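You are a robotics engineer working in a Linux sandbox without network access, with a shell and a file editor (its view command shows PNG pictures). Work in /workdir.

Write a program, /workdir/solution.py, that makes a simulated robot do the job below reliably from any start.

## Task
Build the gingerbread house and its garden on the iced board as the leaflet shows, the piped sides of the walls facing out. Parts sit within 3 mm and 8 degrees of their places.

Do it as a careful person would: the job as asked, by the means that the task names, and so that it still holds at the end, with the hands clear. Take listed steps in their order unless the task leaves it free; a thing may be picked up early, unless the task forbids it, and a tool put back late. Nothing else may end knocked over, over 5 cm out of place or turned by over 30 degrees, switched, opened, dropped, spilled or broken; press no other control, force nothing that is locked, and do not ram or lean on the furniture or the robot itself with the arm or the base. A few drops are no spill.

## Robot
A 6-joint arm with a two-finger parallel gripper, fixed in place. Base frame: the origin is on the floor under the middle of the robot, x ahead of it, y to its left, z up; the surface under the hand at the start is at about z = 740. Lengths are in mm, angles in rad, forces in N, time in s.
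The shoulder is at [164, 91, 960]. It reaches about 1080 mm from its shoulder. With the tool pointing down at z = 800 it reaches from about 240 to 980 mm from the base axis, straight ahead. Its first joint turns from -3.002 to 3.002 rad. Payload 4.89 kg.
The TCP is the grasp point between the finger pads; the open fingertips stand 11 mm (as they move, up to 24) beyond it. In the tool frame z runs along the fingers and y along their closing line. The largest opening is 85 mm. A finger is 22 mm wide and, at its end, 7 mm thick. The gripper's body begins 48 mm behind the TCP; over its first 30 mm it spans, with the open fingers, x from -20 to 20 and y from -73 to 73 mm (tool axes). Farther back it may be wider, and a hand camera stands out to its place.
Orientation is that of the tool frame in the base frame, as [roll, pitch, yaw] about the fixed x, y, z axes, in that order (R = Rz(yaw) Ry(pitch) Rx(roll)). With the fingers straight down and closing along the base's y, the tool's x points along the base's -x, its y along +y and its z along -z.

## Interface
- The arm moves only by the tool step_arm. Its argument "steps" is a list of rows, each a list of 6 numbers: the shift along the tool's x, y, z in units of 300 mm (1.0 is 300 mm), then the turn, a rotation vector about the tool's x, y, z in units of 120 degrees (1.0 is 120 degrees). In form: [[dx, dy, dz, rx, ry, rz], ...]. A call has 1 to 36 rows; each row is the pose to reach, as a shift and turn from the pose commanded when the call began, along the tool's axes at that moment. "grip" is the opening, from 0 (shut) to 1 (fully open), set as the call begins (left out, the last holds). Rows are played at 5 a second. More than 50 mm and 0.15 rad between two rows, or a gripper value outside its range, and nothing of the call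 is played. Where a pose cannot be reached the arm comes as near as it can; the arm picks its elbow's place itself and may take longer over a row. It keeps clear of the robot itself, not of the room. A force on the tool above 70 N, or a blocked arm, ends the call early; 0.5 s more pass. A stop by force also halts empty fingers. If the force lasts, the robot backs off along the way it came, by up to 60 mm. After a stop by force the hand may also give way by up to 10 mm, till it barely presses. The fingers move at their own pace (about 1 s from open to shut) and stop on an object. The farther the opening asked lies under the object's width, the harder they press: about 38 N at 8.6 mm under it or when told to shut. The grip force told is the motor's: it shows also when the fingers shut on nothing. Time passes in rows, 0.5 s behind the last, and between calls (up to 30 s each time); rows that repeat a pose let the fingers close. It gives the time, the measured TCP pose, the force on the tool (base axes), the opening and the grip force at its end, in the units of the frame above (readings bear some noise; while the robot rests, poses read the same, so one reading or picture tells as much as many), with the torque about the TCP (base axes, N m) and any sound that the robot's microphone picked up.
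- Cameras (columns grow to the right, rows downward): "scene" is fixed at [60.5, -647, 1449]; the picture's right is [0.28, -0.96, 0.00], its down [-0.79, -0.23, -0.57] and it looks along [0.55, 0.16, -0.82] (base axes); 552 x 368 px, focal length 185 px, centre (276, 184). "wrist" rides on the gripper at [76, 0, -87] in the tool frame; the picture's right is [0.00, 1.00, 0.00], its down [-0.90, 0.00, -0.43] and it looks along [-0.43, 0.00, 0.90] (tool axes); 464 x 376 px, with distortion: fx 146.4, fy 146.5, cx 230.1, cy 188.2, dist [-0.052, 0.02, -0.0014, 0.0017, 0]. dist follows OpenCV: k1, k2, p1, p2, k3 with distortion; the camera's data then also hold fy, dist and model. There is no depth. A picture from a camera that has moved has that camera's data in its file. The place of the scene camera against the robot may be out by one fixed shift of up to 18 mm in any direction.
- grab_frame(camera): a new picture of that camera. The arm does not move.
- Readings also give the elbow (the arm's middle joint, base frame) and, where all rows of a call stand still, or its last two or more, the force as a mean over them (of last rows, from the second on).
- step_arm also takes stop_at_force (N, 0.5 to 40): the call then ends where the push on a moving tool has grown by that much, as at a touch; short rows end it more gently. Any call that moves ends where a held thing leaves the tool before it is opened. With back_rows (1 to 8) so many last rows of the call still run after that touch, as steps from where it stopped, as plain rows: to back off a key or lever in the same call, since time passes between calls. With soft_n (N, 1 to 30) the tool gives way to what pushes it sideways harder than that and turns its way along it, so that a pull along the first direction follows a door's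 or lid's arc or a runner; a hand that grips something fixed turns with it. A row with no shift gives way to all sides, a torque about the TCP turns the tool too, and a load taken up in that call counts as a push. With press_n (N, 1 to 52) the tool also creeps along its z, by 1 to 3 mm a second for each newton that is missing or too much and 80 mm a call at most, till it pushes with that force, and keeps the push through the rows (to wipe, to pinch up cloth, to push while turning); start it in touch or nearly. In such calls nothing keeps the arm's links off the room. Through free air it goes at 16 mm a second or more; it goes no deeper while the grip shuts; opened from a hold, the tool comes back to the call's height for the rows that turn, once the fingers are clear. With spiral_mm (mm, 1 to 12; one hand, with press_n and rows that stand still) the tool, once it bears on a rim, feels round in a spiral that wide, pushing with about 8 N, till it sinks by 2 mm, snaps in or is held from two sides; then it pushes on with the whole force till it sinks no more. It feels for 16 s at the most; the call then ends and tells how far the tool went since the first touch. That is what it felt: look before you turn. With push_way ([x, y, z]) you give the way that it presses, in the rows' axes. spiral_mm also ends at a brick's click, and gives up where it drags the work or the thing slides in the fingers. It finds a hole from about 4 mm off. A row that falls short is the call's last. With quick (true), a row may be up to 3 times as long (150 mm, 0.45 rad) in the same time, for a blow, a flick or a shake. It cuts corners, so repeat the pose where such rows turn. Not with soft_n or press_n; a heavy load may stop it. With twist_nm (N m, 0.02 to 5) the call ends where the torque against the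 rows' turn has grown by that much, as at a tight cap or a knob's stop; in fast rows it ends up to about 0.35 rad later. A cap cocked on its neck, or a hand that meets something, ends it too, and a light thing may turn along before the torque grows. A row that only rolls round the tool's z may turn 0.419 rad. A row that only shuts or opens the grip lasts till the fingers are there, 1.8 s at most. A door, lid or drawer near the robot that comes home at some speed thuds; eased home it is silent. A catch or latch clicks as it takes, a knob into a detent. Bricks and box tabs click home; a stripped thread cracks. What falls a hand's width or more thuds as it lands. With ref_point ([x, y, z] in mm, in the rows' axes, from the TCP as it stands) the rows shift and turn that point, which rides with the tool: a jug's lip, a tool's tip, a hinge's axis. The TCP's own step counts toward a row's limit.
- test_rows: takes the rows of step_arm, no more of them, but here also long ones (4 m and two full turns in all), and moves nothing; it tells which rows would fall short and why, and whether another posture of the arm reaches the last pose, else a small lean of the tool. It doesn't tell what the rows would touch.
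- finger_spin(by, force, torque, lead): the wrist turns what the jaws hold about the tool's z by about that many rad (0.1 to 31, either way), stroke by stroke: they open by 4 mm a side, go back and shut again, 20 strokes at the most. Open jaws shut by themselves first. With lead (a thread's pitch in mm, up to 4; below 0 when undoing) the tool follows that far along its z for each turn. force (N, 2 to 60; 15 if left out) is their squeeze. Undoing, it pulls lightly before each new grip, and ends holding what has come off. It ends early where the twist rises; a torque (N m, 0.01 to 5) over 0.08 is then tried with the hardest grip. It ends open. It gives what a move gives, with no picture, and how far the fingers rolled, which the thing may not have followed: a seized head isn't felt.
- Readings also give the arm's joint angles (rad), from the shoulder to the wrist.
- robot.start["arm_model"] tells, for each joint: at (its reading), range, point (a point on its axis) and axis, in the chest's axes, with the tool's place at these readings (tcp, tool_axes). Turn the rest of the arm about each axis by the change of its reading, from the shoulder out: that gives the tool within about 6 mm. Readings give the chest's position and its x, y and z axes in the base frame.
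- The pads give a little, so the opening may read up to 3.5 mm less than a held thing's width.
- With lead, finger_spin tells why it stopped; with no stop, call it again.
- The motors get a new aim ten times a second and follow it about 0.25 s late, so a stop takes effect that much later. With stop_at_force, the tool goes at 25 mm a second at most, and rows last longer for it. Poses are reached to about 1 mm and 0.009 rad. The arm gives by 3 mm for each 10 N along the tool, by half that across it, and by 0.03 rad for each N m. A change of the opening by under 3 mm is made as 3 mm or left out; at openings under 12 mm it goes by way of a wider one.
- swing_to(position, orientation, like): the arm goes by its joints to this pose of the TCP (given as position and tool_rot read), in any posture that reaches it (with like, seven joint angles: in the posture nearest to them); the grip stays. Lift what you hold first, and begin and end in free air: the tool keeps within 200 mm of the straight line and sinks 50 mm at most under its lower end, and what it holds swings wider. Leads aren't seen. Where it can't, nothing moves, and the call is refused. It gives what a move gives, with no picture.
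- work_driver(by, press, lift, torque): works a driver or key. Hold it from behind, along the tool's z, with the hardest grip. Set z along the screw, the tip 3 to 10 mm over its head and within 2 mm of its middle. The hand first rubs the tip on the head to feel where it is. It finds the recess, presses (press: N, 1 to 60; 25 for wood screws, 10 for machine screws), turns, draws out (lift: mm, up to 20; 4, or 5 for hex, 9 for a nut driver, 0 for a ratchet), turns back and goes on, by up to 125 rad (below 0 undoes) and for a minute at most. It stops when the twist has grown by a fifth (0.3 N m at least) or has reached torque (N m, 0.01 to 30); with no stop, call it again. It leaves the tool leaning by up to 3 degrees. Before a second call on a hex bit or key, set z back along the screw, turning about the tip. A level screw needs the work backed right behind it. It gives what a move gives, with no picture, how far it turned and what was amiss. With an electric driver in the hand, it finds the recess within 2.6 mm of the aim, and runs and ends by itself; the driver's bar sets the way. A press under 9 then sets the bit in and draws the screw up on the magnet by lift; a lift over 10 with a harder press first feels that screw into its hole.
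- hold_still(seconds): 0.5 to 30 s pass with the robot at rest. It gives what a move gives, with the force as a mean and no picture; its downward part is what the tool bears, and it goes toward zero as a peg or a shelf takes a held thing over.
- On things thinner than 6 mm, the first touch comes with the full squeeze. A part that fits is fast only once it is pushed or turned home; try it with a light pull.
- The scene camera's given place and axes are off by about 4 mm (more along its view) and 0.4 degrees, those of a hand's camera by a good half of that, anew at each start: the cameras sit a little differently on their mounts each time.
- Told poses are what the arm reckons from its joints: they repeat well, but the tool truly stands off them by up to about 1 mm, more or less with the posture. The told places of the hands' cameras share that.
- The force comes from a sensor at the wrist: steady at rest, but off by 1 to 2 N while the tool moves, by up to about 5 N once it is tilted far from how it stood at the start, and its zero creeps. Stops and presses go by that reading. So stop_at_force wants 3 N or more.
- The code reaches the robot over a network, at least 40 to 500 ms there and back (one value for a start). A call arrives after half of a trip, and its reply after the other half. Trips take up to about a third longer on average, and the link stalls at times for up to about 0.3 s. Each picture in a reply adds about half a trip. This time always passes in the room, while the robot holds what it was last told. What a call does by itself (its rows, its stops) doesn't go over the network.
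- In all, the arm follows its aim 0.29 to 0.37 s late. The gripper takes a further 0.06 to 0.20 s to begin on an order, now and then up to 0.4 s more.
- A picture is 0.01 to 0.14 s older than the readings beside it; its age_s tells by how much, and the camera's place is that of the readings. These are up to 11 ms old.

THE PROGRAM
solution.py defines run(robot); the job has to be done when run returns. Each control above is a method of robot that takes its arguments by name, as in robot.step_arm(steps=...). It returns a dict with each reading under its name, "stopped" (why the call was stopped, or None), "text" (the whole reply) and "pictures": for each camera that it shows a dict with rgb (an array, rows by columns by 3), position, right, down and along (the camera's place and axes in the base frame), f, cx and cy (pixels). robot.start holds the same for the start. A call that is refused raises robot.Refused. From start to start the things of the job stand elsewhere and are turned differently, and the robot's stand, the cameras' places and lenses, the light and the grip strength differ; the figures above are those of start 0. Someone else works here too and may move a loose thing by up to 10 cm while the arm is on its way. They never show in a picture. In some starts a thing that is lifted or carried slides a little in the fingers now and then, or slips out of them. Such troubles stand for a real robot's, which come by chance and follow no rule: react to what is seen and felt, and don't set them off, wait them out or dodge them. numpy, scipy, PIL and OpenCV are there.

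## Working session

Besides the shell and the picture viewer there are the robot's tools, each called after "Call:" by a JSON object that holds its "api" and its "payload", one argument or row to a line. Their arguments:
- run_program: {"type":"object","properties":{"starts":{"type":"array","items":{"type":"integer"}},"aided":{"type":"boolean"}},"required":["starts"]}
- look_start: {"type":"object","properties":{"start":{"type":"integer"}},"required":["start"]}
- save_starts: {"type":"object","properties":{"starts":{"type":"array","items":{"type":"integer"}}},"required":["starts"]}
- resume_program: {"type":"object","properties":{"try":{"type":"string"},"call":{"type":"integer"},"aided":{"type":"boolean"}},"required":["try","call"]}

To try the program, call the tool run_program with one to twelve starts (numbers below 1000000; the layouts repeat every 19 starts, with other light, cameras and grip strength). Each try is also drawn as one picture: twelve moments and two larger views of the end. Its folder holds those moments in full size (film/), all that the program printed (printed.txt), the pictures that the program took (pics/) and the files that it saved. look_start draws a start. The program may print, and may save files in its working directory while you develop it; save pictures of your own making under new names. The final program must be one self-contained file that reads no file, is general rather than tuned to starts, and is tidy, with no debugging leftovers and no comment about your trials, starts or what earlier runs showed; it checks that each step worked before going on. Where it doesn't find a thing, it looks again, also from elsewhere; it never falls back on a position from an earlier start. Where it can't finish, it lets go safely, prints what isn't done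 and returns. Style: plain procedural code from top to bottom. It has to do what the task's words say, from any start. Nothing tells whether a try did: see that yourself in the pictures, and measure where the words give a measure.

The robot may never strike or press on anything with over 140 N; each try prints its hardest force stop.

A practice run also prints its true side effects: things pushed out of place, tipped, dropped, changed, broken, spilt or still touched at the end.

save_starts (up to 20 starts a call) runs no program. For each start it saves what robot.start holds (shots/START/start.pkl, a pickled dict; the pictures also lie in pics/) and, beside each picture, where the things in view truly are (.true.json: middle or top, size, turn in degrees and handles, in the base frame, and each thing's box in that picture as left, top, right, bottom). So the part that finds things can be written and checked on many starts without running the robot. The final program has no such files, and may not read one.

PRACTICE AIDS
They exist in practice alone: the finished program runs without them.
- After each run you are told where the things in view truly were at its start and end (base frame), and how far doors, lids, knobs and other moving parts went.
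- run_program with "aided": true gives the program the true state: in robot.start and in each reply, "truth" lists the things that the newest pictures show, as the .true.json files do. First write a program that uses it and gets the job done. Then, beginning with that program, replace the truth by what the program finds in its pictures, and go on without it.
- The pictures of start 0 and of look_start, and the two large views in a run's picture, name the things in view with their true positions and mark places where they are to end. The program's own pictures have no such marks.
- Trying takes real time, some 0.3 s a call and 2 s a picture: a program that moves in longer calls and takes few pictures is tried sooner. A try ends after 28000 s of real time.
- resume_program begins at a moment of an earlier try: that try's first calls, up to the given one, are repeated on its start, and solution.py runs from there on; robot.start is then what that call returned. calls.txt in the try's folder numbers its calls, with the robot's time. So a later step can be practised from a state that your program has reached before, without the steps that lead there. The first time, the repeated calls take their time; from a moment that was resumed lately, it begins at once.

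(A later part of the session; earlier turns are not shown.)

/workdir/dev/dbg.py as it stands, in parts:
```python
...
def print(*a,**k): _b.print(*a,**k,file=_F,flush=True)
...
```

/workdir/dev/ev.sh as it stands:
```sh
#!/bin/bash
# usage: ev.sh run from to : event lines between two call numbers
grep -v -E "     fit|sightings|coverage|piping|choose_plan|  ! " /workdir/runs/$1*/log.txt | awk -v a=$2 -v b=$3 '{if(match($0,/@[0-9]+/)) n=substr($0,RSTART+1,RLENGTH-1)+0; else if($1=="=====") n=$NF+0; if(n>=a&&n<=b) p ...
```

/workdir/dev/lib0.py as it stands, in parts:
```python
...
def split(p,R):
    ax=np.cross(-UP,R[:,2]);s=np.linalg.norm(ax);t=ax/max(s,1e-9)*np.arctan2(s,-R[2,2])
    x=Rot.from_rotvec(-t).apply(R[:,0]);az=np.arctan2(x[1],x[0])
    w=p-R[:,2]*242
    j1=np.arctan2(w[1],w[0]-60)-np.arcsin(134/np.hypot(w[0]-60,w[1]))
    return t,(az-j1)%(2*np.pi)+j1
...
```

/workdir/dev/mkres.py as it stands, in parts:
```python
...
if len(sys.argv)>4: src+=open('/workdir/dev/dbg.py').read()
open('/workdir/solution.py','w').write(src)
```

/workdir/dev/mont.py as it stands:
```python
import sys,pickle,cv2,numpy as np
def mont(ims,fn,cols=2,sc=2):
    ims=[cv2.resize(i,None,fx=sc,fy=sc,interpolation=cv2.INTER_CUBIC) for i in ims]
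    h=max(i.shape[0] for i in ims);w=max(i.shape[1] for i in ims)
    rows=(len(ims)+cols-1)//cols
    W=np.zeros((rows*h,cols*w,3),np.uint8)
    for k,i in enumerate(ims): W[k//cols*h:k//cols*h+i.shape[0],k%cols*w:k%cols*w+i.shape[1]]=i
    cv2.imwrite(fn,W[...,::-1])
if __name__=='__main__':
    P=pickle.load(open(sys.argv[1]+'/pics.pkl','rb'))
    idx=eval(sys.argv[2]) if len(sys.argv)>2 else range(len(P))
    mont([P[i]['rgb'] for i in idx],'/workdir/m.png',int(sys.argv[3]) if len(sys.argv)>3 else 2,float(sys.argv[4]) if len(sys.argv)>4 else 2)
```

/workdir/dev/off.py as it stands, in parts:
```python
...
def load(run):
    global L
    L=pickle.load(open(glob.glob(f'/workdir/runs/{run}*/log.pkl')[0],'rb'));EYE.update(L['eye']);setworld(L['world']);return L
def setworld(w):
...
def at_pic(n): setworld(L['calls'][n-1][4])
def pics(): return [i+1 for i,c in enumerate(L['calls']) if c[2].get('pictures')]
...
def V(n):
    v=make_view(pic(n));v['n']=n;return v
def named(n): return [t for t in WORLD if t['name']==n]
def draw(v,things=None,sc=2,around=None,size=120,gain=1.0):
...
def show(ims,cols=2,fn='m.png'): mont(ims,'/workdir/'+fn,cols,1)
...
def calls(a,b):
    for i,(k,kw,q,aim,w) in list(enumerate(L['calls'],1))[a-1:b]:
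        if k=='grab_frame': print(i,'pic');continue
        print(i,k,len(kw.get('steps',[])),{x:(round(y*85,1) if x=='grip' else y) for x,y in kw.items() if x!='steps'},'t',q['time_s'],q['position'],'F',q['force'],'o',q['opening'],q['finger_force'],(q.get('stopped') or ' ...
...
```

```bash
cd /workdir; cat dev/src/c_arm.py
```

```text
# ---------------------------------------------------------------- the arm

SHOULDER = np.array([60.0, 0.0, 960.0])
CAMERA_ON_HAND = np.array([76.0, 0.0, -87.0])
LONGEST_SLIDE = 30.0
BALL = np.array([heading(turn * DEG) * np.cos(rise * DEG) + Z * np.sin(rise * DEG)
                 for rise in (-80, -55, -28, 0) for turn in range(0, 360, 30)])

# The last readings, the commanded pose (aim), the held part, its pose in the tool's frame (grip) and its goal.
ARM = {}


class Failed(Exception):
    """A step could not be done."""


class Dropped(Exception):
    """The held part has left the fingers."""


def wrist(position, z):
    """The axes of the fifth and the fourth joint, how far the arm is stretched, and the wrist's radius."""
    centre = position - 242 * z - SHOULDER
    radius = np.hypot(centre[0], centre[1])
    side = heading(np.arctan2(centre[1], centre[0]) - np.arcsin(134 / max(radius, 135)) + np.pi / 2)
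    out = unit(np.cross(z, side))
    return out, side, np.linalg.norm(centre - 134 * side - 100 * out), radius


def roll_of(pose):
    """The last joint's angle, whose range ends near 0 and a full turn less a little."""
    out = wrist(pose[:3, 3], pose[:3, 2])[0]
    return np.arctan2(np.cross(out, pose[:3, 2]) @ pose[:3, 0], out @ pose[:3, 0]) % (2 * np.pi)


def reachable(pose):
    """Tells whether the arm gets to a pose, within its joints' ranges and without meeting the robot's body or the wall."""
    out, side, stretch, radius = wrist(pose[:3, 3], pose[:3, 2])
    forearm = pose[:3, 3] - 242 * pose[:3, 2] - 100 * out - 134 * side
    return ((280 if forearm[2] < SHOULDER[2] - 85 else 185) < stretch < 805 and radius > 260
            and np.arctan2(side[1], side[0]) > -16 * DEG and forearm @ ROOM['along'] < ROOM['wall'] - 75
            and abs(roll_of(pose) - np.pi) < 166 * DEG and pose[2, 2] < -0.4)


def bearing(point):
    return np.arctan2(point[1] - SHOULDER[1], point[0] - SHOULDER[0])


def between(start, end, step, count=None):
    """Rows from one pose to another: the TCP goes straight, and the last joint stays within its range."""
    rolls = roll_of(start), roll_of(end)

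    def part_way(share):
        position = start[:3, 3] + (end[:3, 3] - start[:3, 3]) * share
        z = unit(start[:3, 2] + (end[:3, 2] - start[:3, 2]) * share)
        out, roll = wrist(position, z)[0], rolls[0] + (rolls[1] - rolls[0]) * share
        return pointing(position, z, np.cos(roll) * out + np.sin(roll) * np.cross(out, z))

    if not count:
        marks = [part_way(share) for share in np.linspace(0, 1, 9)]
        turn = 8 * max(np.linalg.norm(difference(a, b)[3:]) for a, b in zip(marks, marks[1:]))
        count = max(1, int(np.ceil(max(np.linalg.norm(end[:3, 3] - start[:3, 3]) / step, turn / 0.138))))
    return [part_way((k + 1) / count) for k in range(count)]


def take_reading(reply):
    ARM['pose'] = frame(reply['position'], Rotation.from_euler('xyz', reply['tool_rot']).as_matrix())
    ARM['opening'], ARM['squeeze'], ARM['stopped'] = reply['opening'], reply['finger_force'], reply.get('stopped') or ''


def reset_aim():
    ARM['aim'], ARM['doubt'] = ARM['pose'], np.diag([0.3, 0.3, 0.3, 0.002, 0.002, 0.002]) ** 2


def track_aim(aim, free):
    """Keeps the estimate of the commanded pose, from which all rows count, true to the readings in free air."""
    step = inv(ARM['aim']) @ aim
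    back = step[:3, :3].T
    lever = np.block([[back, -back @ np.cross(np.eye(3), step[:3, 3])], [np.zeros((3, 3)), back]])
    doubt = lever @ ARM['doubt'] @ lever.T + np.diag([0.04, 0.04, 0.04, 1e-4, 1e-4, 1e-4]) ** 2
    if free:
        gain = doubt @ inv(doubt + np.diag([0.5, 0.5, 0.5, 0.004, 0.004, 0.004]) ** 2)
        aim, doubt = aim @ nudges(gain @ difference(aim, ARM['pose']))[0], doubt - gain @ doubt
    ARM['aim'], ARM['doubt'] = aim, doubt


def check_hold():
    if ARM['held'] and (ARM['opening'] < 1.5 or ARM['squeeze'] < 1.2):
        raise Dropped


def play(robot, poses, free=False, **options):
    """Plays poses as rows. Tells whether all were played."""
    for first in range(0, len(poses), 36):
        batch = poses[first:first + 36]
        rows = [(difference(ARM['aim'], pose) / ([300] * 3 + [120 * DEG] * 3)).tolist() for pose in batch]
        take_reading(robot.step_arm(steps=rows, **options))
        miss, way = difference(batch[-1], ARM['pose']), difference(ARM['aim'], batch[-1])
        reached = not ARM['stopped'] and np.linalg.norm(miss[:3]) < (4 if free else 12) and np.linalg.norm(miss[3:]) < 0.08
        if reached:
            track_aim(batch[-1], free and first + 36 >= len(poses))
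        elif "row's line" in ARM['stopped']:
            share = difference(ARM['aim'], ARM['pose'])[:3] @ way[:3] / (way[:3] @ way[:3])
            track_aim(ARM['aim'] @ nudges(way * share)[0], False)
            ARM['doubt'] += np.diag([0.2, 0.2, 0.2, 0, 0, 0]) ** 2
        else:
            reset_aim()
        check_hold()
        if 'left the tool' in ARM['stopped']:
            # The fingers are not holding any less than they should, so the way goes on from the nearest row.
            row = first + np.argmin([separation(ARM['pose'], pose) for pose in batch])
            return play(robot, poses[row:], free, **options)
        if not reached:
            return False
    return True


def move(robot, *targets, step=45.0, rest=1, free=False, **options):
    poses = []
    for target in targets:
        poses += between(poses[-1] if poses else ARM['aim'], target, step)
    return play(robot, poses + poses[-1:] * rest, free, **options)


def set_fingers(robot, opening):
    play(robot, [ARM['aim']] * 3, grip=min(opening / 85, 1))


def tip_length(opening):
    """How far the fingertips stand beyond the TCP."""
    return 24.5 - 57.15 * (1 - np.sqrt(1 - (opening / 114.3 - 0.1) ** 2))


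@lru_cache(maxsize=None)
def hand_points(opening):
    """Points on the skin of the fingers, the gripper and its camera, in the tool's frame."""
    half, tip = opening / 2, tip_length(opening)
    sections = [(tip - back, 11, half, half + 7) for back in (0, 3, 6, 10, 14, 18, 23, 28, 33, 38)]
    sections += [(tip - back, 7.5, half + 7, half + y)
                 for back, y in ((4, 9.5), (6.5, 12), (9, 13.5), (13, 14), (18, 14), (23, 14), (28, 14.5), (33, 15), (38, 18))]
    sections += [(z, 20, 0, min(73, half + y))
                 for z, y in ((tip - 44, 24), (-28, 31), (-34, 36), (-41, 42), (-48, 48), (-55, 55), (-62, 62), (-70, 64), (-78, 66))]
    points = [(x, side * y, z) for z, width, near, far in sections for side in (-1, 1)
              for x in np.linspace(-width, width, 5) for y in np.linspace(near, far, 3 + int(far - near) // 10)]
    points += [heading(a) * r + Z * z for z, r in ((-80, 40), (-100, 42), (-125, 42), (-150, 45), (-190, 50))
               for a in np.arange(18) * 20 * DEG]
    points += [CAMERA_ON_HAND + (x, y, z) for x in (-30, -18, -5, 6, 18) for y in (-22, -11, 0, 11, 22) for z in (-30, 8)]
    return np.array(points)


def wrist_points(tool):
    """Points on the underside of the wrist's joints, with the tool at this pose."""
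    out, side = wrist(tool[:3, 3], tool[:3, 2])[:2]
    centre = tool[:3, 3] - 242 * tool[:3, 2]
    joints = [centre + a * out + b * side for a, b in ((20, 0), (-40, 0), (-100, 15), (-100, -65), (-100, -145))]
    return np.vstack([joint + 48 * BALL for joint in joints])


def distance_from(bodies, points):
    """The least distance of these points from the bodies, negative inside, 25 at the most."""
    least = 25.0
    for body in bodies:
        near = ((points > body['vertices'].min(0) - least) & (points < body['vertices'].max(0) + least)).all(1)
        if near.any():
            least = min(least, body['distance'](points[near]).min())
        if least < 0:
            break
    return least


def clearance(points, *ignored):
    """The least distance of these points from the table and from all things."""
    least = (points[:, 2] - ground(points)).min()
    low, high = points.min(0) - 25, points.max(0) + 25
    for thing in WORLD:
        corners = corners_of(thing)
        if least > 0 and (corners.max(0) > low).all() and (corners.min(0) < high).all() and all(thing is not i for i in ignored):
            least = min(least, distance_from(SHAPES[thing['name']], carry(inv(thing['pose']), points)))
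    return least


def part_gap(points, other):
    return distance_from(SHAPES[other['name']], carry(inv(other['pose']), points))


def gap_to_parts(points, ignored):
    """The least distance of these points from all parts but one."""
    return min(part_gap(points, other) for other in WORLD if other is not ignored and other['name'] not in SLOTS)


def column(points, heights=(0, 12, 25, 40, 60, 85)):
    """Points on their way straight up."""
    return np.vstack([points + height * Z for height in heights])


def map_cell(points):
    return np.clip(points[..., :2] / 4 + 350.5, 0, 699).astype(np.int32)


def skyline(ignored):
    """A map of how high things stand on the table, each widened by a margin."""
    heights = np.full((700, 700), TABLE + BOARD_TOP, np.float32)
    shapes = [corners_of(thing) for thing in WORLD if thing is not ignored]
    for corners in sorted(shapes, key=lambda corners: corners[:, 2].max()):
        cv2.fillConvexPoly(heights, cv2.convexHull(map_cell(corners)), max(corners[:, 2].max(), TABLE + BOARD_TOP))
    return cv2.dilate(heights, np.ones((7, 7), np.uint8)).T


def height_over(heights, points):
    return (points[:, 2] - np.maximum(heights[tuple(map_cell(points).T)], ground(points))).min()


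def headroom():
    """How far to keep over all that is known: more while a part is missing, which may lie on top of it."""
    return 50 if ROOM['missing'] else 12


def overhead(pose, height):
    """The pose lifted to that height, drawn in toward the robot where the arm is too short for it."""
    pose = raised(pose, max(0, height - pose[2, 3]))
    while wrist(pose[:3, 3], pose[:3, 2])[2] > 808:
        pose = at(*unit((SHOULDER - pose[:3, 3]) * (1, 1, 0)) * 4) @ pose
    return pose


def route(start, end, opening):
    """Rows that go up, across and down again, as high as the hand and what it holds need to pass over everything."""
    points = [hand_points(round(ARM['opening'])), hand_points(round(opening))]
    if ARM['held']:
        points += [carry(ARM['grip'], SKINS[ARM['held']['name']]) + Z * slid for slid in (0, LONGEST_SLIDE)]
    points, heights = np.vstack(points), skyline(ARM['held'])
    rows = [start] + between(start, end, 40)
    fine = [start] + [pose for a, b in zip(rows, rows[1:]) for pose in between(a, b, 0, 4)]
    needs = [pose[2, 3] + headroom() - height_over(heights, np.vstack([carry(pose, points), wrist_points(pose)])) for pose in fine]
    levels = np.array([max(*needs[max(0, 4 * k - 4):4 * k + 5], pose[2, 3]) for k, pose in enumerate(rows)])
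    levels = np.minimum(np.maximum.accumulate(levels), np.maximum.accumulate(levels[::-1])[::-1])
    stops = [overhead(pose, level) for pose, level in zip(rows, levels)]
    poses = [start]
    for k, stop in enumerate(stops + [end]):
        if separation(poses[-1], stop) > 0.5:
            poses += between(poses[-1], stop, 48) + [stop] * (k == 0 or k == len(stops) - 1)
    return poses[1:]


def travel(robot, target, opening=None):
    """Goes to a pose in free air, over everything on the way. Tells whether it got there."""
    options = {} if opening is None else {'grip': opening / 85}
    for _ in range(2):
        poses = route(ARM['aim'], target, ARM['opening'] if opening is None else opening)
        while poses and np.allclose(poses[-1], target, atol=1e-6):
            poses.pop()
        if play(robot, poses + [target] * 3, True, **options):
            return True
        outward = at(*12 * heading(bearing(ARM['aim'][:3, 3]))) @ ARM['aim']
        move(robot, overhead(outward, outward[2, 3] + 30))
    return False


def snap(robot):
    return make_view(robot.grab_frame(camera='wrist')['pictures']['wrist'])


def viewpoint(eye, azimuth):
    """A pose that has the camera at eye, looking down, on that side of the tool or as near to it as can be reached."""
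    outward = unit((eye - SHOULDER) * (1, 1, 0))
    inward = unit((SHOULDER + 550 * heading(max(bearing(eye), -60 * DEG)) - eye) * (1, 1, 0))
    hand = hand_points(round(ARM['opening']))
    hand = np.vstack([hand, hand + (headroom() - 12) * Z])
    for pull in range(0, 500, 30):
        for lean in (0, 0.2):
            for change in (0, 180, 25, -25, 155, -155, 55, -55, 90, -90):
                pose = pointing((0, 0, 0), outward * lean - Z, heading(azimuth + change * DEG))
                pose[:3, 3] = eye + inward * pull - pose[:3, :3] @ CAMERA_ON_HAND
                while reachable(pose):
                    if clearance(carry(pose, hand)) > 12:
                        return pose
                    pose = raised(pose, 10)
    raise Failed('a place to look from is out of reach')


def look(robot, eye, azimuth):
    travel(robot, viewpoint(eye, azimuth))
    return snap(robot)


def look_twice(robot, spot, height, azimuth, aside=55):
    """Two pictures from above a spot, one from either side of the line through it along the azimuth."""
    azimuth += np.pi * (heading(azimuth) @ ARM['aim'][:3, 0] < 0)
    eyes = [np.r_[spot[:2], height] + aside * heading(azimuth + side * np.pi / 2) for side in (1, -1)]
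    return [look(robot, eye, azimuth) for eye in sorted(eyes, key=lambda eye: np.linalg.norm(eye - ARM['aim'][:3, 3]))]
```

```bash
cd /workdir; python3 - <<'E'
import json,glob
names={}
for f in glob.glob('shots/*/pics/*.true.json')[:60]:
    d=json.load(open(f))
    for t in (d if isinstance(d,list) else d.get('things',d.get('truth',[]))):
        names.setdefault(t.get('name'),t)
for k,v in names.items(): print(k,{a:b for a,b in v.items() if a in('size','centre','middle')})
E
ls runs/048_start360/film; tail -3 runs/048_start360/calls.txt
```

```text
iced board {'centre': [426.0, -474.0, 750.0], 'size': [320.0, 260.0, 20.0]}
biscuit door {'centre': [555.0, -298.0, 769.0], 'size': [24.0, 6.0, 50.0]}
ridge biscuit {'centre': [91.0, -643.0, 762.0], 'size': [116.0, 6.0, 37.0]}
biscuit chimney {'centre': [508.0, -213.0, 771.0], 'size': [22.0, 20.0, 35.0]}
iced snowman {'centre': [239.0, -577.0, 775.0], 'size': [29.0, 6.0, 63.0]}
biscuit wall {'centre': [703.0, -226.0, 777.0], 'size': [112.0, 6.0, 66.0]}
doorway gable {'centre': [742.0, -272.0, 789.0], 'size': [132.0, 6.0, 90.0]}
roof biscuit {'centre': [586.0, -145.0, 764.0], 'size': [116.0, 66.0, 21.0]}
forked tree half {'centre': [647.0, -368.0, 779.0], 'size': [60.0, 6.0, 70.0]}
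pointed tree half {'centre': [604.0, -326.0, 784.0], 'size': [60.0, 6.0, 80.0]}
gingerbread man {'centre': [600.0, -252.0, 778.0], 'size': [42.0, 6.0, 68.0]}
biscuit fence {'centre': [671.0, -181.0, 763.0], 'size': [80.0, 6.0, 38.0]}
pink lollipop {'centre': [432.0, -249.0, 762.0], 'size': [18.0, 18.0, 50.0]}
window gable {'centre': [205.0, -763.0, 789.0], 'size': [132.0, 6.0, 90.0]}
00_0s.png
01_31s.png
02_104s.png
03_146s.png
04_186s.png
05_272s.png
06_338s.png
07_474s.png
08_588s.png
09_732s.png
10_1016s.png
11_1122s.png
504 1115.1 s step_arm
505 1115.3 s grab_frame
506 1121.6 s step_arm
```

View /workdir/runs/048_start360/film.png

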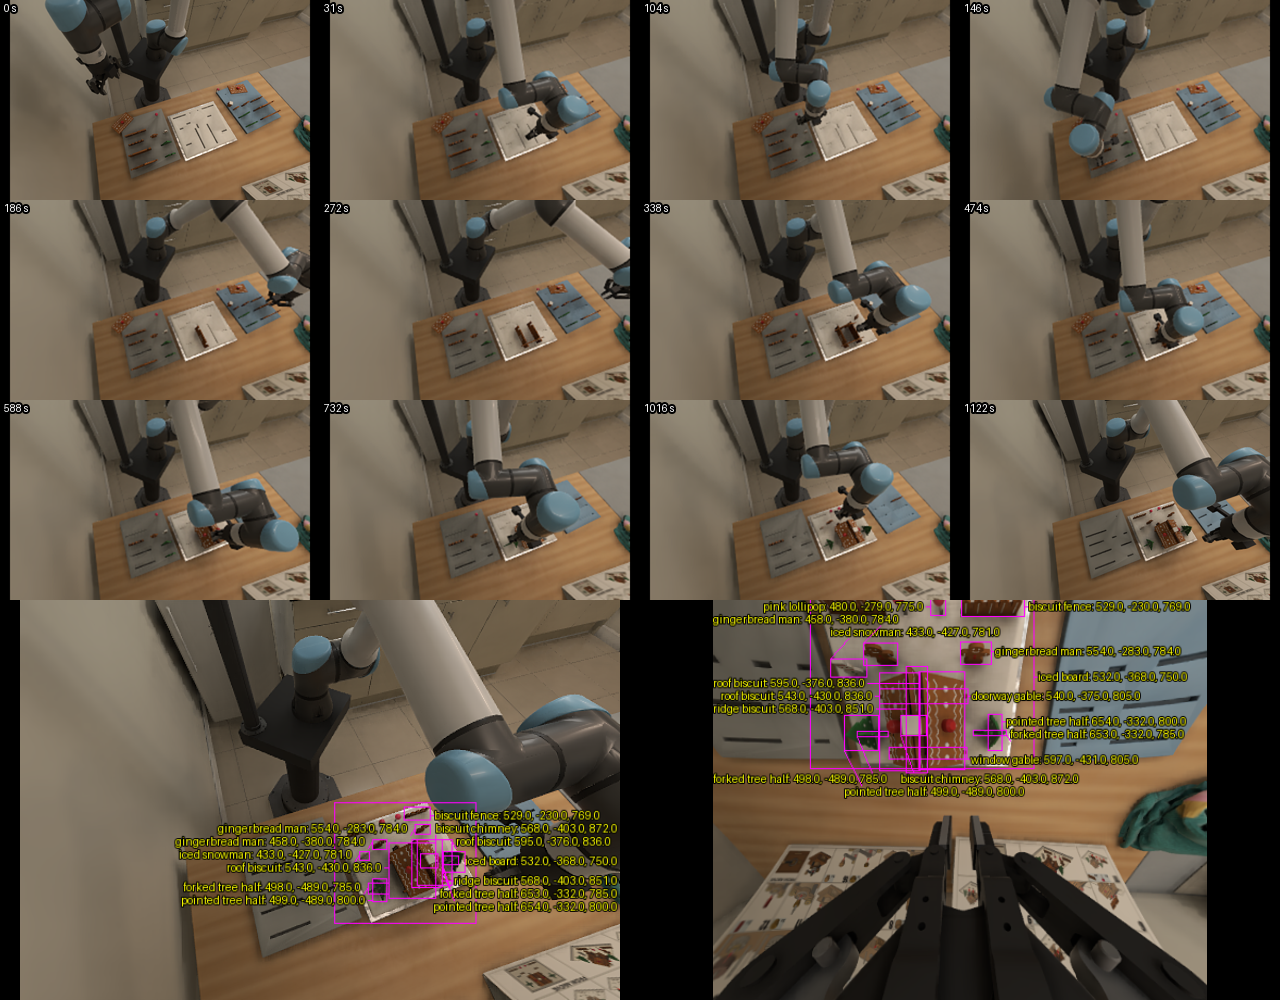

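```bash
cd /workdir; cat > solution.py <<'E'
def run(robot):
    for g in (0, None, 15/85):
        r = robot.step_arm(steps=[[0]*6]*3, **({} if g is None else {'grip': g}))
        print(g, r['opening'], r['finger_force'], r['force'], [l for l in r['text'].split('\n') if 'heard' in l])
    robot.step_arm(steps=[[0,0,-0.13,0,0,0],[0,0,-0.26,0,0,0]])
E
dev/ev.sh 048_start339 0 900 170 | awk '/===== chimney/{p=1} p' | grep -v -E "^ (take|sink|build)@.*XXX" | head -90
```

```text
===== chimney 197
 examine@201: chimney (751,20,750 133/90) None 
 plan@201 cost 7.4 w 22 tool (764,32,770 -136/145) goal (459,-393,872 140/0.0) [15, 10, 5]
 take@205: 21 force 13 
 sink@213: 0.5 xy [-1.1 -1.6] 
 confirm@219: unconf-chim 
 examine@227: chimney None None 
 examine@239: chimney None None 
 examine@260: chimney None None
 examine@268: chimney None None 
 examine@284: chimney None None
 examine@296: chimney None None
 seek@300: seek-chim-NONE
 review@308: none 
 build@308: FAIL-chim
===== forked tree 308
 plan@312 cost 2.0 w 6 tool (362,-604,803 52/179) goal (369,-332,750 -39/0.0) [10]
 take@316: 5.6 force 22 
 sink@321: -0.1 xy [-0. -0.4] 
 build@327: done [0.6 0.4] 
===== forked tree 327
 plan@331 cost 1.9 w 6 tool (720,-289,803 -134/179) goal (539,-470,750 140/0.0) [10]
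 take@335: 5.3 force 21 
 sink@340: 0.2 xy [ 0.5 -0.2] 
 build@346: done [1.1 0.4] 
===== pointed tree 346
 plan@350 cost 5.9 w 6 tool (315,-567,831 -127/180) goal (368,-332,760 -129/0.0) [60, 30]
 take@354: 5.6 force 21 
 sink@359: 0.0 xy [ 0.1 -0.2] 
 build@365: done [1.4 0.3] 
===== pointed tree 365
 plan@369 cost 6.6 w 6 tool (677,-246,831 45/180) goal (539,-470,760 -129/0.0) [60, 30]
 take@373: 5.6 force 21 
 sink@378: -0.4 xy [-0.2 0.4] 
 build@384: done [1. 0.9] 
===== snowman 384
 plan@388 cost 1.9 w 6 tool (281,-521,796 52/179) goal (423,-261,750 -39/0.0) [10]
 take@392: 5.6 force 21 
 sink@398: 2.2 xy [-0.1 0.2] 
 build@404: done [1.1 1. ] 
===== man 404
 plan@408 cost 2.0 w 6 tool (674,-172,800 -134/179) goal (473,-280,750 140/0.0) [10]
 take@412: 5.6 force 21 
 sink@417: -0.3 xy [-0.4 0.3] 
 build@423: done [0.4 0.4] 
===== man 423
 plan@427 cost 1.9 w 6 tool (241,-572,800 52/180) goal (578,-367,750 -39/0.0) [10]
 take@431: 5.3 force 21 
 DROP-man (577,-366,853 141/179)
 examine@446: man (568,-360,761 137/63) None
 seek@446: seek-man
 review@454: none 
===== man 454
 examine@462: man (568,-360,760 138/63) None
 plan@462 cost 7.5 w 6 tool (617,-398,792 140/146) goal (578,-367,750 140/0.0) [10]
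 take@466: 5.3 force 20 
 sink@471: 0.9 xy [0.2 0.2] 
 build@477: done [0.4 0.2]
===== lollipop 477
 examine@481: lollipop (560,-129,785 0.0/0.8) None 
 plan@481 cost 3.1 w 18 tool (560,-129,797 105/180) goal (534,-261,791 -9.1/0.0) [10]
 take@485: 17 force 22 
 sink@491: -0.1 xy [-0.4 0.3] 
 build@497: done [0.1 0.3] 
===== lollipop 497
 examine@501: lollipop (273,-397,748 -89/80) None 
 plan@501 cost 12 w 18 tool (268,-397,768 0.6/150) goal (575,-294,791 -24/0.0) [10]
 take@505: 17 force 22 
 sink@510: 0.5 xy [0.5 0.1] 
 take@520: 17 force 23 
 straighten@523: str 
 build@527: done [1.1 2.4] 
===== fence 527
 plan@531 cost 3.2 w 6 tool (744,-101,783 -134/179) goal (481,-217,750 140/0.0) [10]
 take@535: 5.6 force 22 
 sink@540: 0.1 xy [ 0.3 -0.5] 
 build@546: done [0.9 0.4] 
===== fence 546
 plan@550 cost 3.1 w 6 tool (179,-651,783 52/180) goal (629,-338,750 -39/0.0) [10]
 take@554: 5.6 force 22 
 sink@560: 6.5 xy [-0.4 -0.2] 
 build@566: done [1.6 0.2] 
===== chimney 566
 examine@587: chimney None None
 examine@599: chimney None None
 examine@619: chimney None None
 seek@623: seek-chim-NONE
 build@623: FAIL-chim
===== chimney 623
 examine@647: chimney (956,-463,763 -9.0/61) None
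```

Call:
{"api": "resume_program", "payload": {
  "try": "048_start360",
  "call": 279
}}

```text
start 360: the program ran to its end; ended at 657 s after 4 calls; force stops 0; side effects: none; picture: runs/049_start360/film.png
truly, at the start (base frame, mm): iced board middle [532.0, -368.0, 750.0], turned -135.0 degrees; biscuit door middle [685.0, -168.0, 769.0], turned -131.0 degrees; ridge biscuit middle [214.0, -561.0, 762.0], turned -135.0 degrees; biscuit chimney middle [645.0, -157.0, 771.0], turned 96.0 degrees; iced snowman middle [359.0, -486.0, 775.0], turned -135.0 degrees; biscuit wall middle [828.0, -88.0, 777.0], turned -131.0 degrees; doorway gable middle [870.0, -131.0, 789.0], turned -131.0 degrees; roof biscuit middle [673.0, -10.0, 764.0], turned 33.0 degrees; forked tree half middle [781.0, -232.0, 779.0], turned -131.0 degrees; pointed tree half middle [736.0, -193.0, 784.0], turned -131.0 degrees; gingerbread man middle [727.0, -119.0, 778.0], turned -131.0 degrees; biscuit fence middle [793.0, -44.0, 763.0], turned -131.0 degrees; biscuit wall middle [288.0, -635.0, 777.0], turned -135.0 degrees; window gable middle [334.0, -674.0, 789.0], turned -135.0 degrees; roof biscuit middle [114.0, -541.0, 764.0], turned -102.0 degrees; forked tree half middle [430.0, -578.0, 779.0], turned -135.0 degrees
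truly, at the end (base frame, mm): iced board middle [532.0, -368.0, 750.0], turned -135.0 degrees; ridge biscuit middle [568.0, -404.0, 851.0], turned -45.0 degrees; biscuit chimney middle [568.0, -403.0, 872.0], turned 45.0 degrees; iced snowman middle [359.0, -487.0, 775.0], turned -135.0 degrees; roof biscuit middle [543.0, -430.0, 836.0], turned -45.0 degrees; forked tree half middle [781.0, -233.0, 779.0], turned -131.0 degrees; pointed tree half middle [736.0, -193.0, 784.0], turned -131.0 degrees; gingerbread man middle [727.0, -119.0, 778.0], turned -131.0 degrees; biscuit fence middle [793.0, -44.0, 763.0], turned -131.0 degrees; biscuit wall middle [542.0, -429.0, 783.0], turned -45.0 degrees; window gable middle [597.0, -431.0, 805.0], turned 45.0 degrees; roof biscuit middle [595.0, -376.0, 836.0], turned -45.0 degrees; forked tree half middle [431.0, -579.0, 779.0], turned -135.0 degrees; pointed tree half middle [388.0, -536.0, 784.0], turned -135.0 degrees; gingerbread man middle [313.0, -533.0, 778.0], turned -135.0 degrees; biscuit fence middle [243.0, -603.0, 763.0], turned -135.0 degrees
0 3.6 39.6 [-0.3, -0.3, 0.0] []
None 3.6 39.4 [-0.4, -0.4, 0.1] []
0.17647058823529413 14.9 0.1 [-0.3, -0.2, 0.0] []
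```

```bash
cd /workdir; cat > dev/mkreplay.py <<'E'
import sys,pickle,glob
run,a,b=sys.argv[1],int(sys.argv[2]),int(sys.argv[3])
L=pickle.load(open(glob.glob(f'/workdir/runs/{run}*/log.pkl')[0],'rb'))
C=[(i,k,kw) for i,(k,kw,q,aim,w) in list(enumerate(L['calls'],1))[a:b] if k!='grab_frame']
import json
open('/workdir/solution.py','w').write('C='+repr(json.loads(json.dumps(C,default=float)))+'''
def run(robot):
    for i,k,kw in C:
        r=getattr(robot,k)(**kw)
        if r.get('stopped') or 'grip' in kw or 'heard' in r['text']: print(i,r['position'],r['opening'],r['finger_force'],(r.get('stopped') or '')[:30],[l for l in r['text'].split('\\n') if 'heard' in l])
''')
E
python3 dev/mkreplay.py 048_start360 279 349
```

```text
(no output)
```

Call:
{"api": "resume_program", "payload": {
  "try": "048_start360",
  "call": 279
}}

```text
start 360: the program ran to its end; ended at 781 s after 49 calls; force stops 0; side effects: none; picture: runs/050_start360/film.png
truly, at the start (base frame, mm): iced board middle [532.0, -368.0, 750.0], turned -135.0 degrees; biscuit door middle [685.0, -168.0, 769.0], turned -131.0 degrees; ridge biscuit middle [214.0, -561.0, 762.0], turned -135.0 degrees; biscuit chimney middle [645.0, -157.0, 771.0], turned 96.0 degrees; iced snowman middle [359.0, -486.0, 775.0], turned -135.0 degrees; biscuit wall middle [828.0, -88.0, 777.0], turned -131.0 degrees; doorway gable middle [870.0, -131.0, 789.0], turned -131.0 degrees; roof biscuit middle [673.0, -10.0, 764.0], turned 33.0 degrees; forked tree half middle [781.0, -232.0, 779.0], turned -131.0 degrees; pointed tree half middle [736.0, -193.0, 784.0], turned -131.0 degrees; gingerbread man middle [727.0, -119.0, 778.0], turned -131.0 degrees; biscuit fence middle [793.0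, -44.0, 763.0], turned -131.0 degrees; biscuit wall middle [288.0, -635.0, 777.0], turned -135.0 degrees; window gable middle [334.0, -674.0, 789.0], turned -135.0 degrees; roof biscuit middle [114.0, -541.0, 764.0], turned -102.0 degrees; forked tree half middle [430.0, -578.0, 779.0], turned -135.0 degrees
truly, at the end (base frame, mm): iced board middle [532.0, -368.0, 750.0], turned -135.0 degrees; ridge biscuit middle [568.0, -404.0, 851.0], turned -45.0 degrees; biscuit chimney middle [568.0, -403.0, 872.0], turned 45.0 degrees; iced snowman middle [359.0, -487.0, 775.0], turned -135.0 degrees; biscuit wall middle [595.0, -376.0, 783.0], turned 135.0 degrees; doorway gable middle [540.0, -375.0, 805.0], turned -135.0 degrees; roof biscuit middle [543.0, -430.0, 836.0], turned -45.0 degrees; forked tree half middle [654.0, -332.0, 785.0], turned -135.0 degrees; pointed tree half middle [654.0, -332.0, 800.0], turned 135.0 degrees; gingerbread man middle [728.0, -119.0, 778.0], turned -131.0 degrees; biscuit fence middle [793.0, -44.0, 763.0], turned -131.0 degrees; window gable middle [597.0, -431.0, 805.0], turned 45.0 degrees; roof biscuit middle [595.0, -376.0, 836.0], turned -45.0 degrees; forked tree half middle [498.0, -489.0, 785.0], turned -135.0 degrees; pointed tree half middle [499.0, -489.0, 800.0], turned -45.0 degrees; gingerbread man middle [313.0, -533.0, 778.0], turned -135.0 degrees
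280 [430.4, -578.9, 803.8] 3.6 39.6  []
286 [498.0, -488.9, 808.5] 14.9 0.1  []
296 [781.4, -233.1, 843.3] 14.9 0.0  []
299 [781.8, -233.6, 803.3] 4.1 40.4  []
304 [653.7, -333.0, 817.4] 4.1 40.4 stopped in row 7: the force on []
305 [653.8, -332.8, 815.8] 4.1 40.6 stopped in row 3: the force on []
306 [653.8, -332.8, 816.0] 14.9 0.0  []
316 [388.4, -536.4, 869.1] 14.9 0.2  []
319 [388.2, -536.7, 828.4] 4.1 40.0  []
324 [499.0, -488.8, 844.4] 4.1 40.4 stopped in row 27: the force o []
325 [499.0, -488.8, 844.5] 14.9 0.0  []
335 [737.1, -194.4, 870.1] 14.9 0.1  []
338 [737.1, -194.0, 831.3] 4.1 41.1  []
343 [653.4, -332.4, 853.6] 4.1 40.7 stopped in row 24: the force o []
344 [653.4, -332.4, 853.7] 14.9 0.1  []
```

```bash
cd /workdir; cat > /tmp/a.py <<'E'
exec(open('dev/off.py').read())
load('048_start339')
calls(202,219)
ims=[]
for n in pics():
    if 205<n<228:
        at_pic(n); v=V(n); ims.append(draw(v,named('chimney'),4,(461,-394,872),80))
show(ims,4)
E
python3 /tmp/a.py | cut -c1-170; awk '/===== chimney 197/{p=1} p' runs/048_start339/log.txt | sed -n 1,60p | cut -c1-170
```

```text
202 step_arm 15 {'grip': 31.0} t 407.6 [781.5, 48.2, 802.4] F [0.3, 1.0, 0.8] o 30.7 0.1 
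203 pic
204 step_arm 10 {'stop_at_force': 5} t 410.5 [765.1, 32.7, 770.0] F [0.2, 0.8, 2.4] o 30.7 0.0 
205 step_arm 3 {'grip': np.float64(16.4)} t 412.3 [765.1, 32.7, 770.1] F [0.4, 1.0, 2.5] o 21.4 13.6 
206 step_arm 3 {} t 414.3 [765.5, 32.5, 785.7] F [0.7, 1.2, 1.5] o 21.4 13.5 
207 step_arm 20 {} t 419.0 [447.6, -408.9, 942.0] F [-4.2, -1.8, -1.7] o 21.4 12.8 
208 pic
209 step_arm 7 {'stop_at_force': 5} t 421.4 [448.2, -410.1, 917.9] F [-3.7, -1.8, -1.0] o 21.4 13.5 
210 step_arm 21 {'stop_at_force': 4} t 425.6 [448.2, -410.0, 895.1] F [-4.3, -1.9, 0.2] o 21.4 13.7 stopped in row 18: the force on the tool changed b
211 step_arm 6 {'stop_at_force': 4} t 427.1 [447.5, -410.4, 893.3] F [-4.3, -2.2, 0.6] o 21.4 13.7 stopped in row 4: the force on the tool changed by
212 step_arm 5 {'stop_at_force': 4} t 428.5 [447.1, -411.0, 892.1] F [-4.5, -1.6, 0.4] o 21.4 13.4 stopped in row 4: the force on the tool changed by
213 step_arm 4 {'stop_at_force': 4} t 429.9 [446.5, -411.6, 890.9] F [-4.3, -2.6, 0.5] o 21.4 13.3 stopped in row 4: the force on the tool changed by
214 step_arm 3 {'grip': 31.0} t 431.4 [446.5, -411.6, 891.0] F [-4.0, -2.2, -0.8] o 30.7 0.1 
215 step_arm 3 {} t 432.8 [425.9, -436.9, 913.4] F [-3.5, -1.4, -2.0] o 30.7 0.1 
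216 step_arm 14 {} t 436.4 [577.1, -394.2, 888.0] F [-0.4, 0.0, 0.3] o 30.7 0.0 
217 pic
218 step_arm 11 {} t 439.5 [438.4, -278.9, 888.4] F [-0.4, 0.3, 0.0] o 30.7 0.1 
219 pic
===== chimney 197
  sightings@201: chimney ['(751.5,20.2,750.9 yaw 133.8 tilt 88.1)'] 
     fit chimney [199, 201] share 0.74 d [ 0.1 -0.7 -0.1  0.8  0.5 -0.5] (751.7,20.2,750.7 yaw -47.0 tilt 89.2)
     fit chimney [199, 201] share 0.71 d [-0.1 -0.  -0.   0.  -0.1  0. ] (751.6,20.2,750.0 yaw -46.9 tilt 90.0)
  coverage@201: chimney 0.92 
     fit chimney [199, 201] share 0.51 d [ 0.1  0.6 -0.5 -0.2  1.9  2.8] (750.9,20.5,749.9 yaw 166.9 tilt 91.9)
     fit chimney [199, 201] share 0.45 d [-0.  -0.4  0.3  0.6 -0.   0. ] (751.4,20.4,751.0 yaw 166.3 tilt 90.0)
  coverage@201: chimney 0.85 
     fit chimney [199, 201] share 0.75 d [-0.1 -0.2  0.1  1.3 -0.6 -2. ] (751.7,20.2,750.8 yaw 133.2 tilt 89.4)
     fit chimney [199, 201] share 0.70 d [ 0.   0.  -0.   0.  -0.1 -0. ] (751.6,20.2,750.0 yaw 133.1 tilt 90.0)
  coverage@201: chimney 0.92 
     fit chimney [199, 201] share 0.51 d [-1.  -0.6 -0.2 -0.2 -3.7  1.7] (750.9,20.5,749.9 yaw -13.5 tilt 91.9)
     fit chimney [199, 201] share 0.45 d [ 0.   0.4  0.3 -0.6  0.   0. ] (751.4,20.4,751.0 yaw -14.1 tilt 90.0)
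  coverage@201: chimney 0.85 
     fit chimney [199, 201] share 0.33 d [ 0.9 -0.8  2.3 -0.9  3.6 -1.5] (750.3,20.2,755.2 yaw 134.3 tilt 176.2)
     fit chimney [199, 201] share 0.28 d [-0.1  0.8  0.  -0.  -0.   0.4] (751.0,20.8,757.5 yaw 133.9 tilt 180.0)
  coverage@201: chimney 0.46 
     fit chimney [199, 201] share 0.54 d [-0.1  0.4  3.1 -1.9  5.5  0.1] (751.7,19.7,754.4 yaw 42.7 tilt 174.2)
  coverage@201: chimney 0.54 
  examine@201: chimney (751.6,20.2,750.0 yaw 133.1 tilt 90.0) None 
  plan@201 cost 7.4 w 22 tool (764.9,32.7,770.3 yaw -136.9 tilt 145.0) -> (447.1,-409.3,890.2 yaw -129.4 tilt 125.0) goal (459.9,-393.6,872.0 yaw 140.6 tilt 0.0) [15, 10,
  coverage@203: chimney 0.88 
  take@205: opening 21.4 force 13.6 
     fit board [208] share 0.91 d [-0.5  0.4 -0.   0.   0.   0.3] (491.8,-355.6,740.0 yaw 140.9 tilt 0.0)
  sink@213: 0.5 xy [-1.1 -1.6] 
     fit board [217, 219] share 0.95 d [ 0.1 -0.5  0.  -0.   0.  -0.3] (492.0,-355.2,740.0 yaw 140.7 tilt 0.0)
     fit chimney [217, 219] share 0.16 d [-0.5 -0.5  0.6 -0.7  0.4  0.2] (461.1,-393.8,872.6 yaw 140.9 tilt 0.9)
  confirm@219: unconf-chim 
  sightings@223: chimney [] 
     fit chimney [221, 223] share 0.18 d [-0.1  1.5 -0.3  0.2 -1.7 -1.8] (459.5,-395.6,871.7 yaw 139.1 tilt 1.7)
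  coverage@223: chimney 0.81 
     fit chimney [221, 223] share 0.17 d [-1.9  0.1  1.1 -2.2  6.1 -2. ] (461.6,-393.0,873.1 yaw -131.3 tilt 6.5)
  coverage@223: chimney 0.78 
     fit chimney [221, 223] share 0.00 d [ 0.  0.  0.  0.  0. -0.] (460.7,-377.1,777.5 yaw 70.9 tilt 180.0)
     fit chimney [221, 223] share 0.00 d [ 0.  0.  0.  0.  0. -0.] (460.7,-377.1,777.5 yaw 70.9 tilt 180.0)
  coverage@223: chimney 1.00 
     fit chimney [221, 223] share 0.00 d [ 0. -0.  0.  0. -0. -0.] (460.7,-377.1,777.5 yaw -19.1 tilt 180.0)
     fit chimney [221, 223] share 0.00 d [ 0.  0.  0.  0. -0. -0.] (460.7,-377.1,777.5 yaw -19.1 tilt 180.0)
  coverage@223: chimney 1.00 
  sightings@227: chimney [] 
     fit chimney [221, 223, 225, 227] share 0.33 d [-0.1 -2.6 -0.  -8.1 -0.1 -0.6] (462.0,-392.5,872.0 yaw 140.3 tilt 8.1)
  coverage@227: chimney 0.77 
     fit chimney [221, 223, 225, 227] share 0.30 d [-3.1  0.1  1.8 -2.1 10.8  2.2] (462.3,-392.1,873.8 yaw -127.0 tilt 11.0)
  coverage@227: chimney 0.79 
     fit chimney [221, 223, 225, 227] share 0.32 d [-0.4 -0.6  1.1 -2.2  2.6 -0.1] (460.2,-395.4,872.8 yaw 139.0 tilt 2.2)
  coverage@227: chimney 0.78 
     fit chimney [221, 223, 225, 227] share 0.24 d [-3.2  0.2  1.  -0.   5.1  2.9] (461.7,-393.4,872.7 yaw -128.2 tilt 5.1)
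  coverage@227: chimney 0.77 
     fit chimney [221, 223, 225, 227] share 0.07 d [ 0.   1.6  0.6  0.9 -0.   0. ] (475.5,-385.8,776.9 yaw 134.9 tilt 179.1)
     fit chimney [221, 223, 225, 227] share 0.07 d [ 0.   0.3 -0.   0.   0.   0. ] (475.7,-385.6,777.5 yaw 134.9 tilt 180.0)
  coverage@227: chimney 0.23 
     fit chimney [221, 223, 225, 227] share 0.00 d [ 0.  0.  0. -0.  0.  0.] (474.3,-387.0,777.5 yaw 44.9 tilt 180.0)
     fit chimney [221, 223, 225, 227] share 0.00 d [ 0.  0.  0. -0. -0. -0.] (474.3,-387.0,777.5 yaw 44.9 tilt 180.0)
  coverage@227: chimney 0.17 
  examine@227: chimney None None 
  sightings@231: chimney ['(295.1,-271.3,762.5 yaw 6.8 tilt 135.0)'] 
  sightings@235: chimney [] 
     fit chimney [233, 235] share 0.00 d [ 0.  0.  0.  0.  0. -0.] (295.1,-271.3,762.5 yaw 6.8 tilt 135.0)
  coverage@235: chimney 0.00 
     fit chimney [233, 235] share 0.00 d [ 0.  0.  0. -0.  0. -0.] (295.1,-271.3,762.5 yaw -102.5 tilt 135.0)
```

View /workdir/m.png

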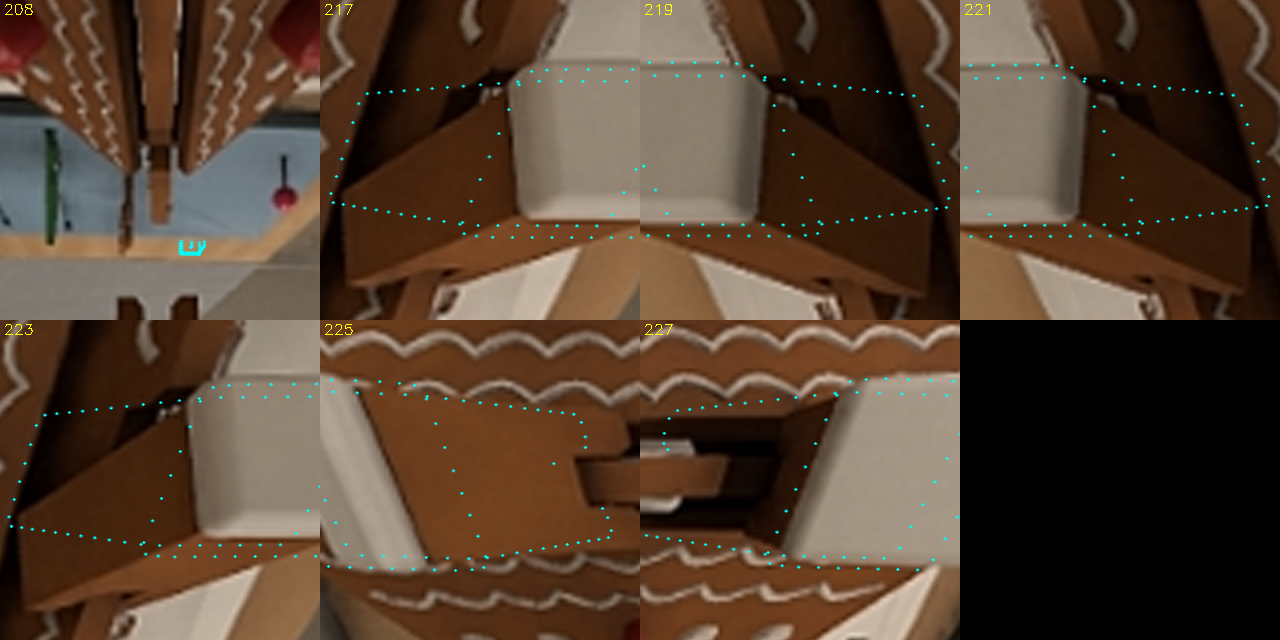

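```bash
cd /workdir; cat > solution.py <<'E'
def run(robot):
    for g in (3, 15, 2, 15, 1, 15, 0.5, 15, 0.1, 15):
        r = robot.step_arm(steps=[[0]*6]*3, grip=g/85)
        if g<15:
            r2 = robot.hold_still(seconds=3)
            print(g, r['opening'], r['finger_force'], r2['opening'], r2['finger_force'])
    robot.step_arm(steps=[[0,0,-0.13,0,0,0],[0,0,-0.26,0,0,0]])
E
cat dev/src/b_vision.py | sed -n '/^def search/,/^def /p;/^def likeness/,/^def /p'
```

```text
def likeness(edges, views, poses, probe):
    """For each pose, how well the silhouette parts the thing's colour from other colours (-1 to 1)."""
    colours, scores = edges[:, 12].astype(int), []
    for batch in np.array_split(poses, len(poses) * len(edges) // 200000 + 1):
        gain, total = 0.0, 15.0
        for view in views:
            places, normals, length, depth = outline(edges, view, batch)
            scale = view['lens'][0, 0] / depth
            inner = index(view, places - normals * np.maximum(scale * np.minimum(probe, edges[:, 13]), 1.0)[..., None])
            outer = index(view, places + normals * np.maximum(scale * probe, 2.0)[..., None])
            step = np.clip(view['maps'][(colours, *inner)] - view['maps'][(colours, *outer)], -1, 1)
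            seen = view['open'][inner] & view['open'][outer]
            gain = gain + (step * length * seen).sum(1)
            total = total + (length * np.where(seen, 1, 0.3)).sum(1)
        scores.append(gain / total)
    return np.concatenate(scores)


def search(edges, views, poses, spread, probe, keep=30, pivot=np.eye(4)):
def search(edges, views, poses, spread, probe, keep=30, pivot=np.eye(4)):
    """Climbs from the best of many poses to the one that fits the views best. Gives it and its likeness."""
    few = edges[RANDOM.permutation(len(edges))[:150]]
    poses = poses[np.argsort(-likeness(few, views, poses, probe))[:keep]]
    for shrink in 0.7 ** np.arange(8):
        steps = RANDOM.normal(size=(len(poses), 30, 6)) * spread * shrink
        steps[:, 0] = 0
        tried = poses[:, None] @ (pivot @ nudges(steps.reshape(-1, 6)) @ inv(pivot)).reshape(len(poses), -1, 4, 4)
        scores = likeness(edges, views, tried.reshape(-1, 4, 4), max(probe * shrink, 2.0)).reshape(len(poses), -1)
        order = np.argsort(-scores.max(1))[:max(4, int(len(poses) * 0.7))]
        poses = tried[order, scores.argmax(1)[order]]
    return poses[0], scores.max()


def match_edges(thing, edges, view, reach):
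```

Call:
{"api": "resume_program", "payload": {
  "try": "048_start360",
  "call": 318
}}

```text
start 360: the program ran to its end; ended at 764 s after 16 calls; force stops 0; side effects: gh trunk0 broken; picture: runs/051_start360/film.png
truly, at the start (base frame, mm): iced board middle [532.0, -368.0, 750.0], turned -135.0 degrees; biscuit door middle [685.0, -168.0, 769.0], turned -131.0 degrees; ridge biscuit middle [214.0, -561.0, 762.0], turned -135.0 degrees; biscuit chimney middle [645.0, -157.0, 771.0], turned 96.0 degrees; iced snowman middle [359.0, -486.0, 775.0], turned -135.0 degrees; biscuit wall middle [828.0, -88.0, 777.0], turned -131.0 degrees; doorway gable middle [870.0, -131.0, 789.0], turned -131.0 degrees; roof biscuit middle [673.0, -10.0, 764.0], turned 33.0 degrees; forked tree half middle [781.0, -232.0, 779.0], turned -131.0 degrees; pointed tree half middle [736.0, -193.0, 784.0], turned -131.0 degrees; gingerbread man middle [727.0, -119.0, 778.0], turned -131.0 degrees; biscuit fence middle [793.0, -44.0, 763.0], turned -131.0 degrees; biscuit wall middle [288.0, -635.0, 777.0], turned -135.0 degrees; window gable middle [334.0, -674.0, 789.0], turned -135.0 degrees; roof biscuit middle [114.0, -541.0, 764.0], turned -102.0 degrees; forked tree half middle [430.0, -578.0, 779.0], turned -135.0 degrees
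truly, at the end (base frame, mm): iced board middle [532.0, -368.0, 750.0], turned -135.0 degrees; biscuit door middle [509.0, -371.0, 775.0], turned 135.0 degrees; ridge biscuit middle [568.0, -404.0, 851.0], turned -45.0 degrees; biscuit chimney middle [568.0, -403.0, 872.0], turned 45.0 degrees; iced snowman middle [359.0, -487.0, 775.0], turned -135.0 degrees; doorway gable middle [540.0, -375.0, 805.0], turned -135.0 degrees; roof biscuit middle [543.0, -430.0, 836.0], turned -45.0 degrees; forked tree half middle [653.0, -332.0, 785.0], turned -134.0 degrees; pointed tree half middle [736.0, -193.0, 784.0], turned -131.0 degrees; gingerbread man middle [727.0, -119.0, 778.0], turned -131.0 degrees; biscuit fence middle [793.0, -44.0, 763.0], turned -131.0 degrees; biscuit wall middle [542.0, -429.0, 783.0], turned -45.0 degrees; window gable middle [597.0, -431.0, 805.0], turned 45.0 degrees; roof biscuit middle [595.0, -376.0, 836.0], turned -45.0 degrees; forked tree half middle [498.0, -489.0, 785.0], turned -135.0 degrees; pointed tree half middle [388.0, -537.0, 784.0], turned -135.0 degrees
3 4.1 40.2 4.1 40.7
2 4.1 40.8 4.1 40.7
1 4.1 40.0 4.1 40.3
0.5 4.1 40.1 4.1 40.4
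0.1 4.1 41.0 4.1 40.3
```

```bash
cd /workdir; cat > solution.py <<'E'
def run(robot):
    for g in (5.5, 15, 5, 15, 4.5, 15, 4, 15, 3.5, 15, 7, 4, 15, 6.5, 3.4, 15, 0, 3.2, 15):
        r = robot.step_arm(steps=[[0]*6]*3, grip=g/85)
        if g<15:
            r2 = robot.hold_still(seconds=3)
            print(g, r['opening'], r['finger_force'], r2['opening'], r2['finger_force'])
    robot.step_arm(steps=[[0,0,-0.13,0,0,0],[0,0,-0.26,0,0,0]])
E
```

```text
(no output)
```

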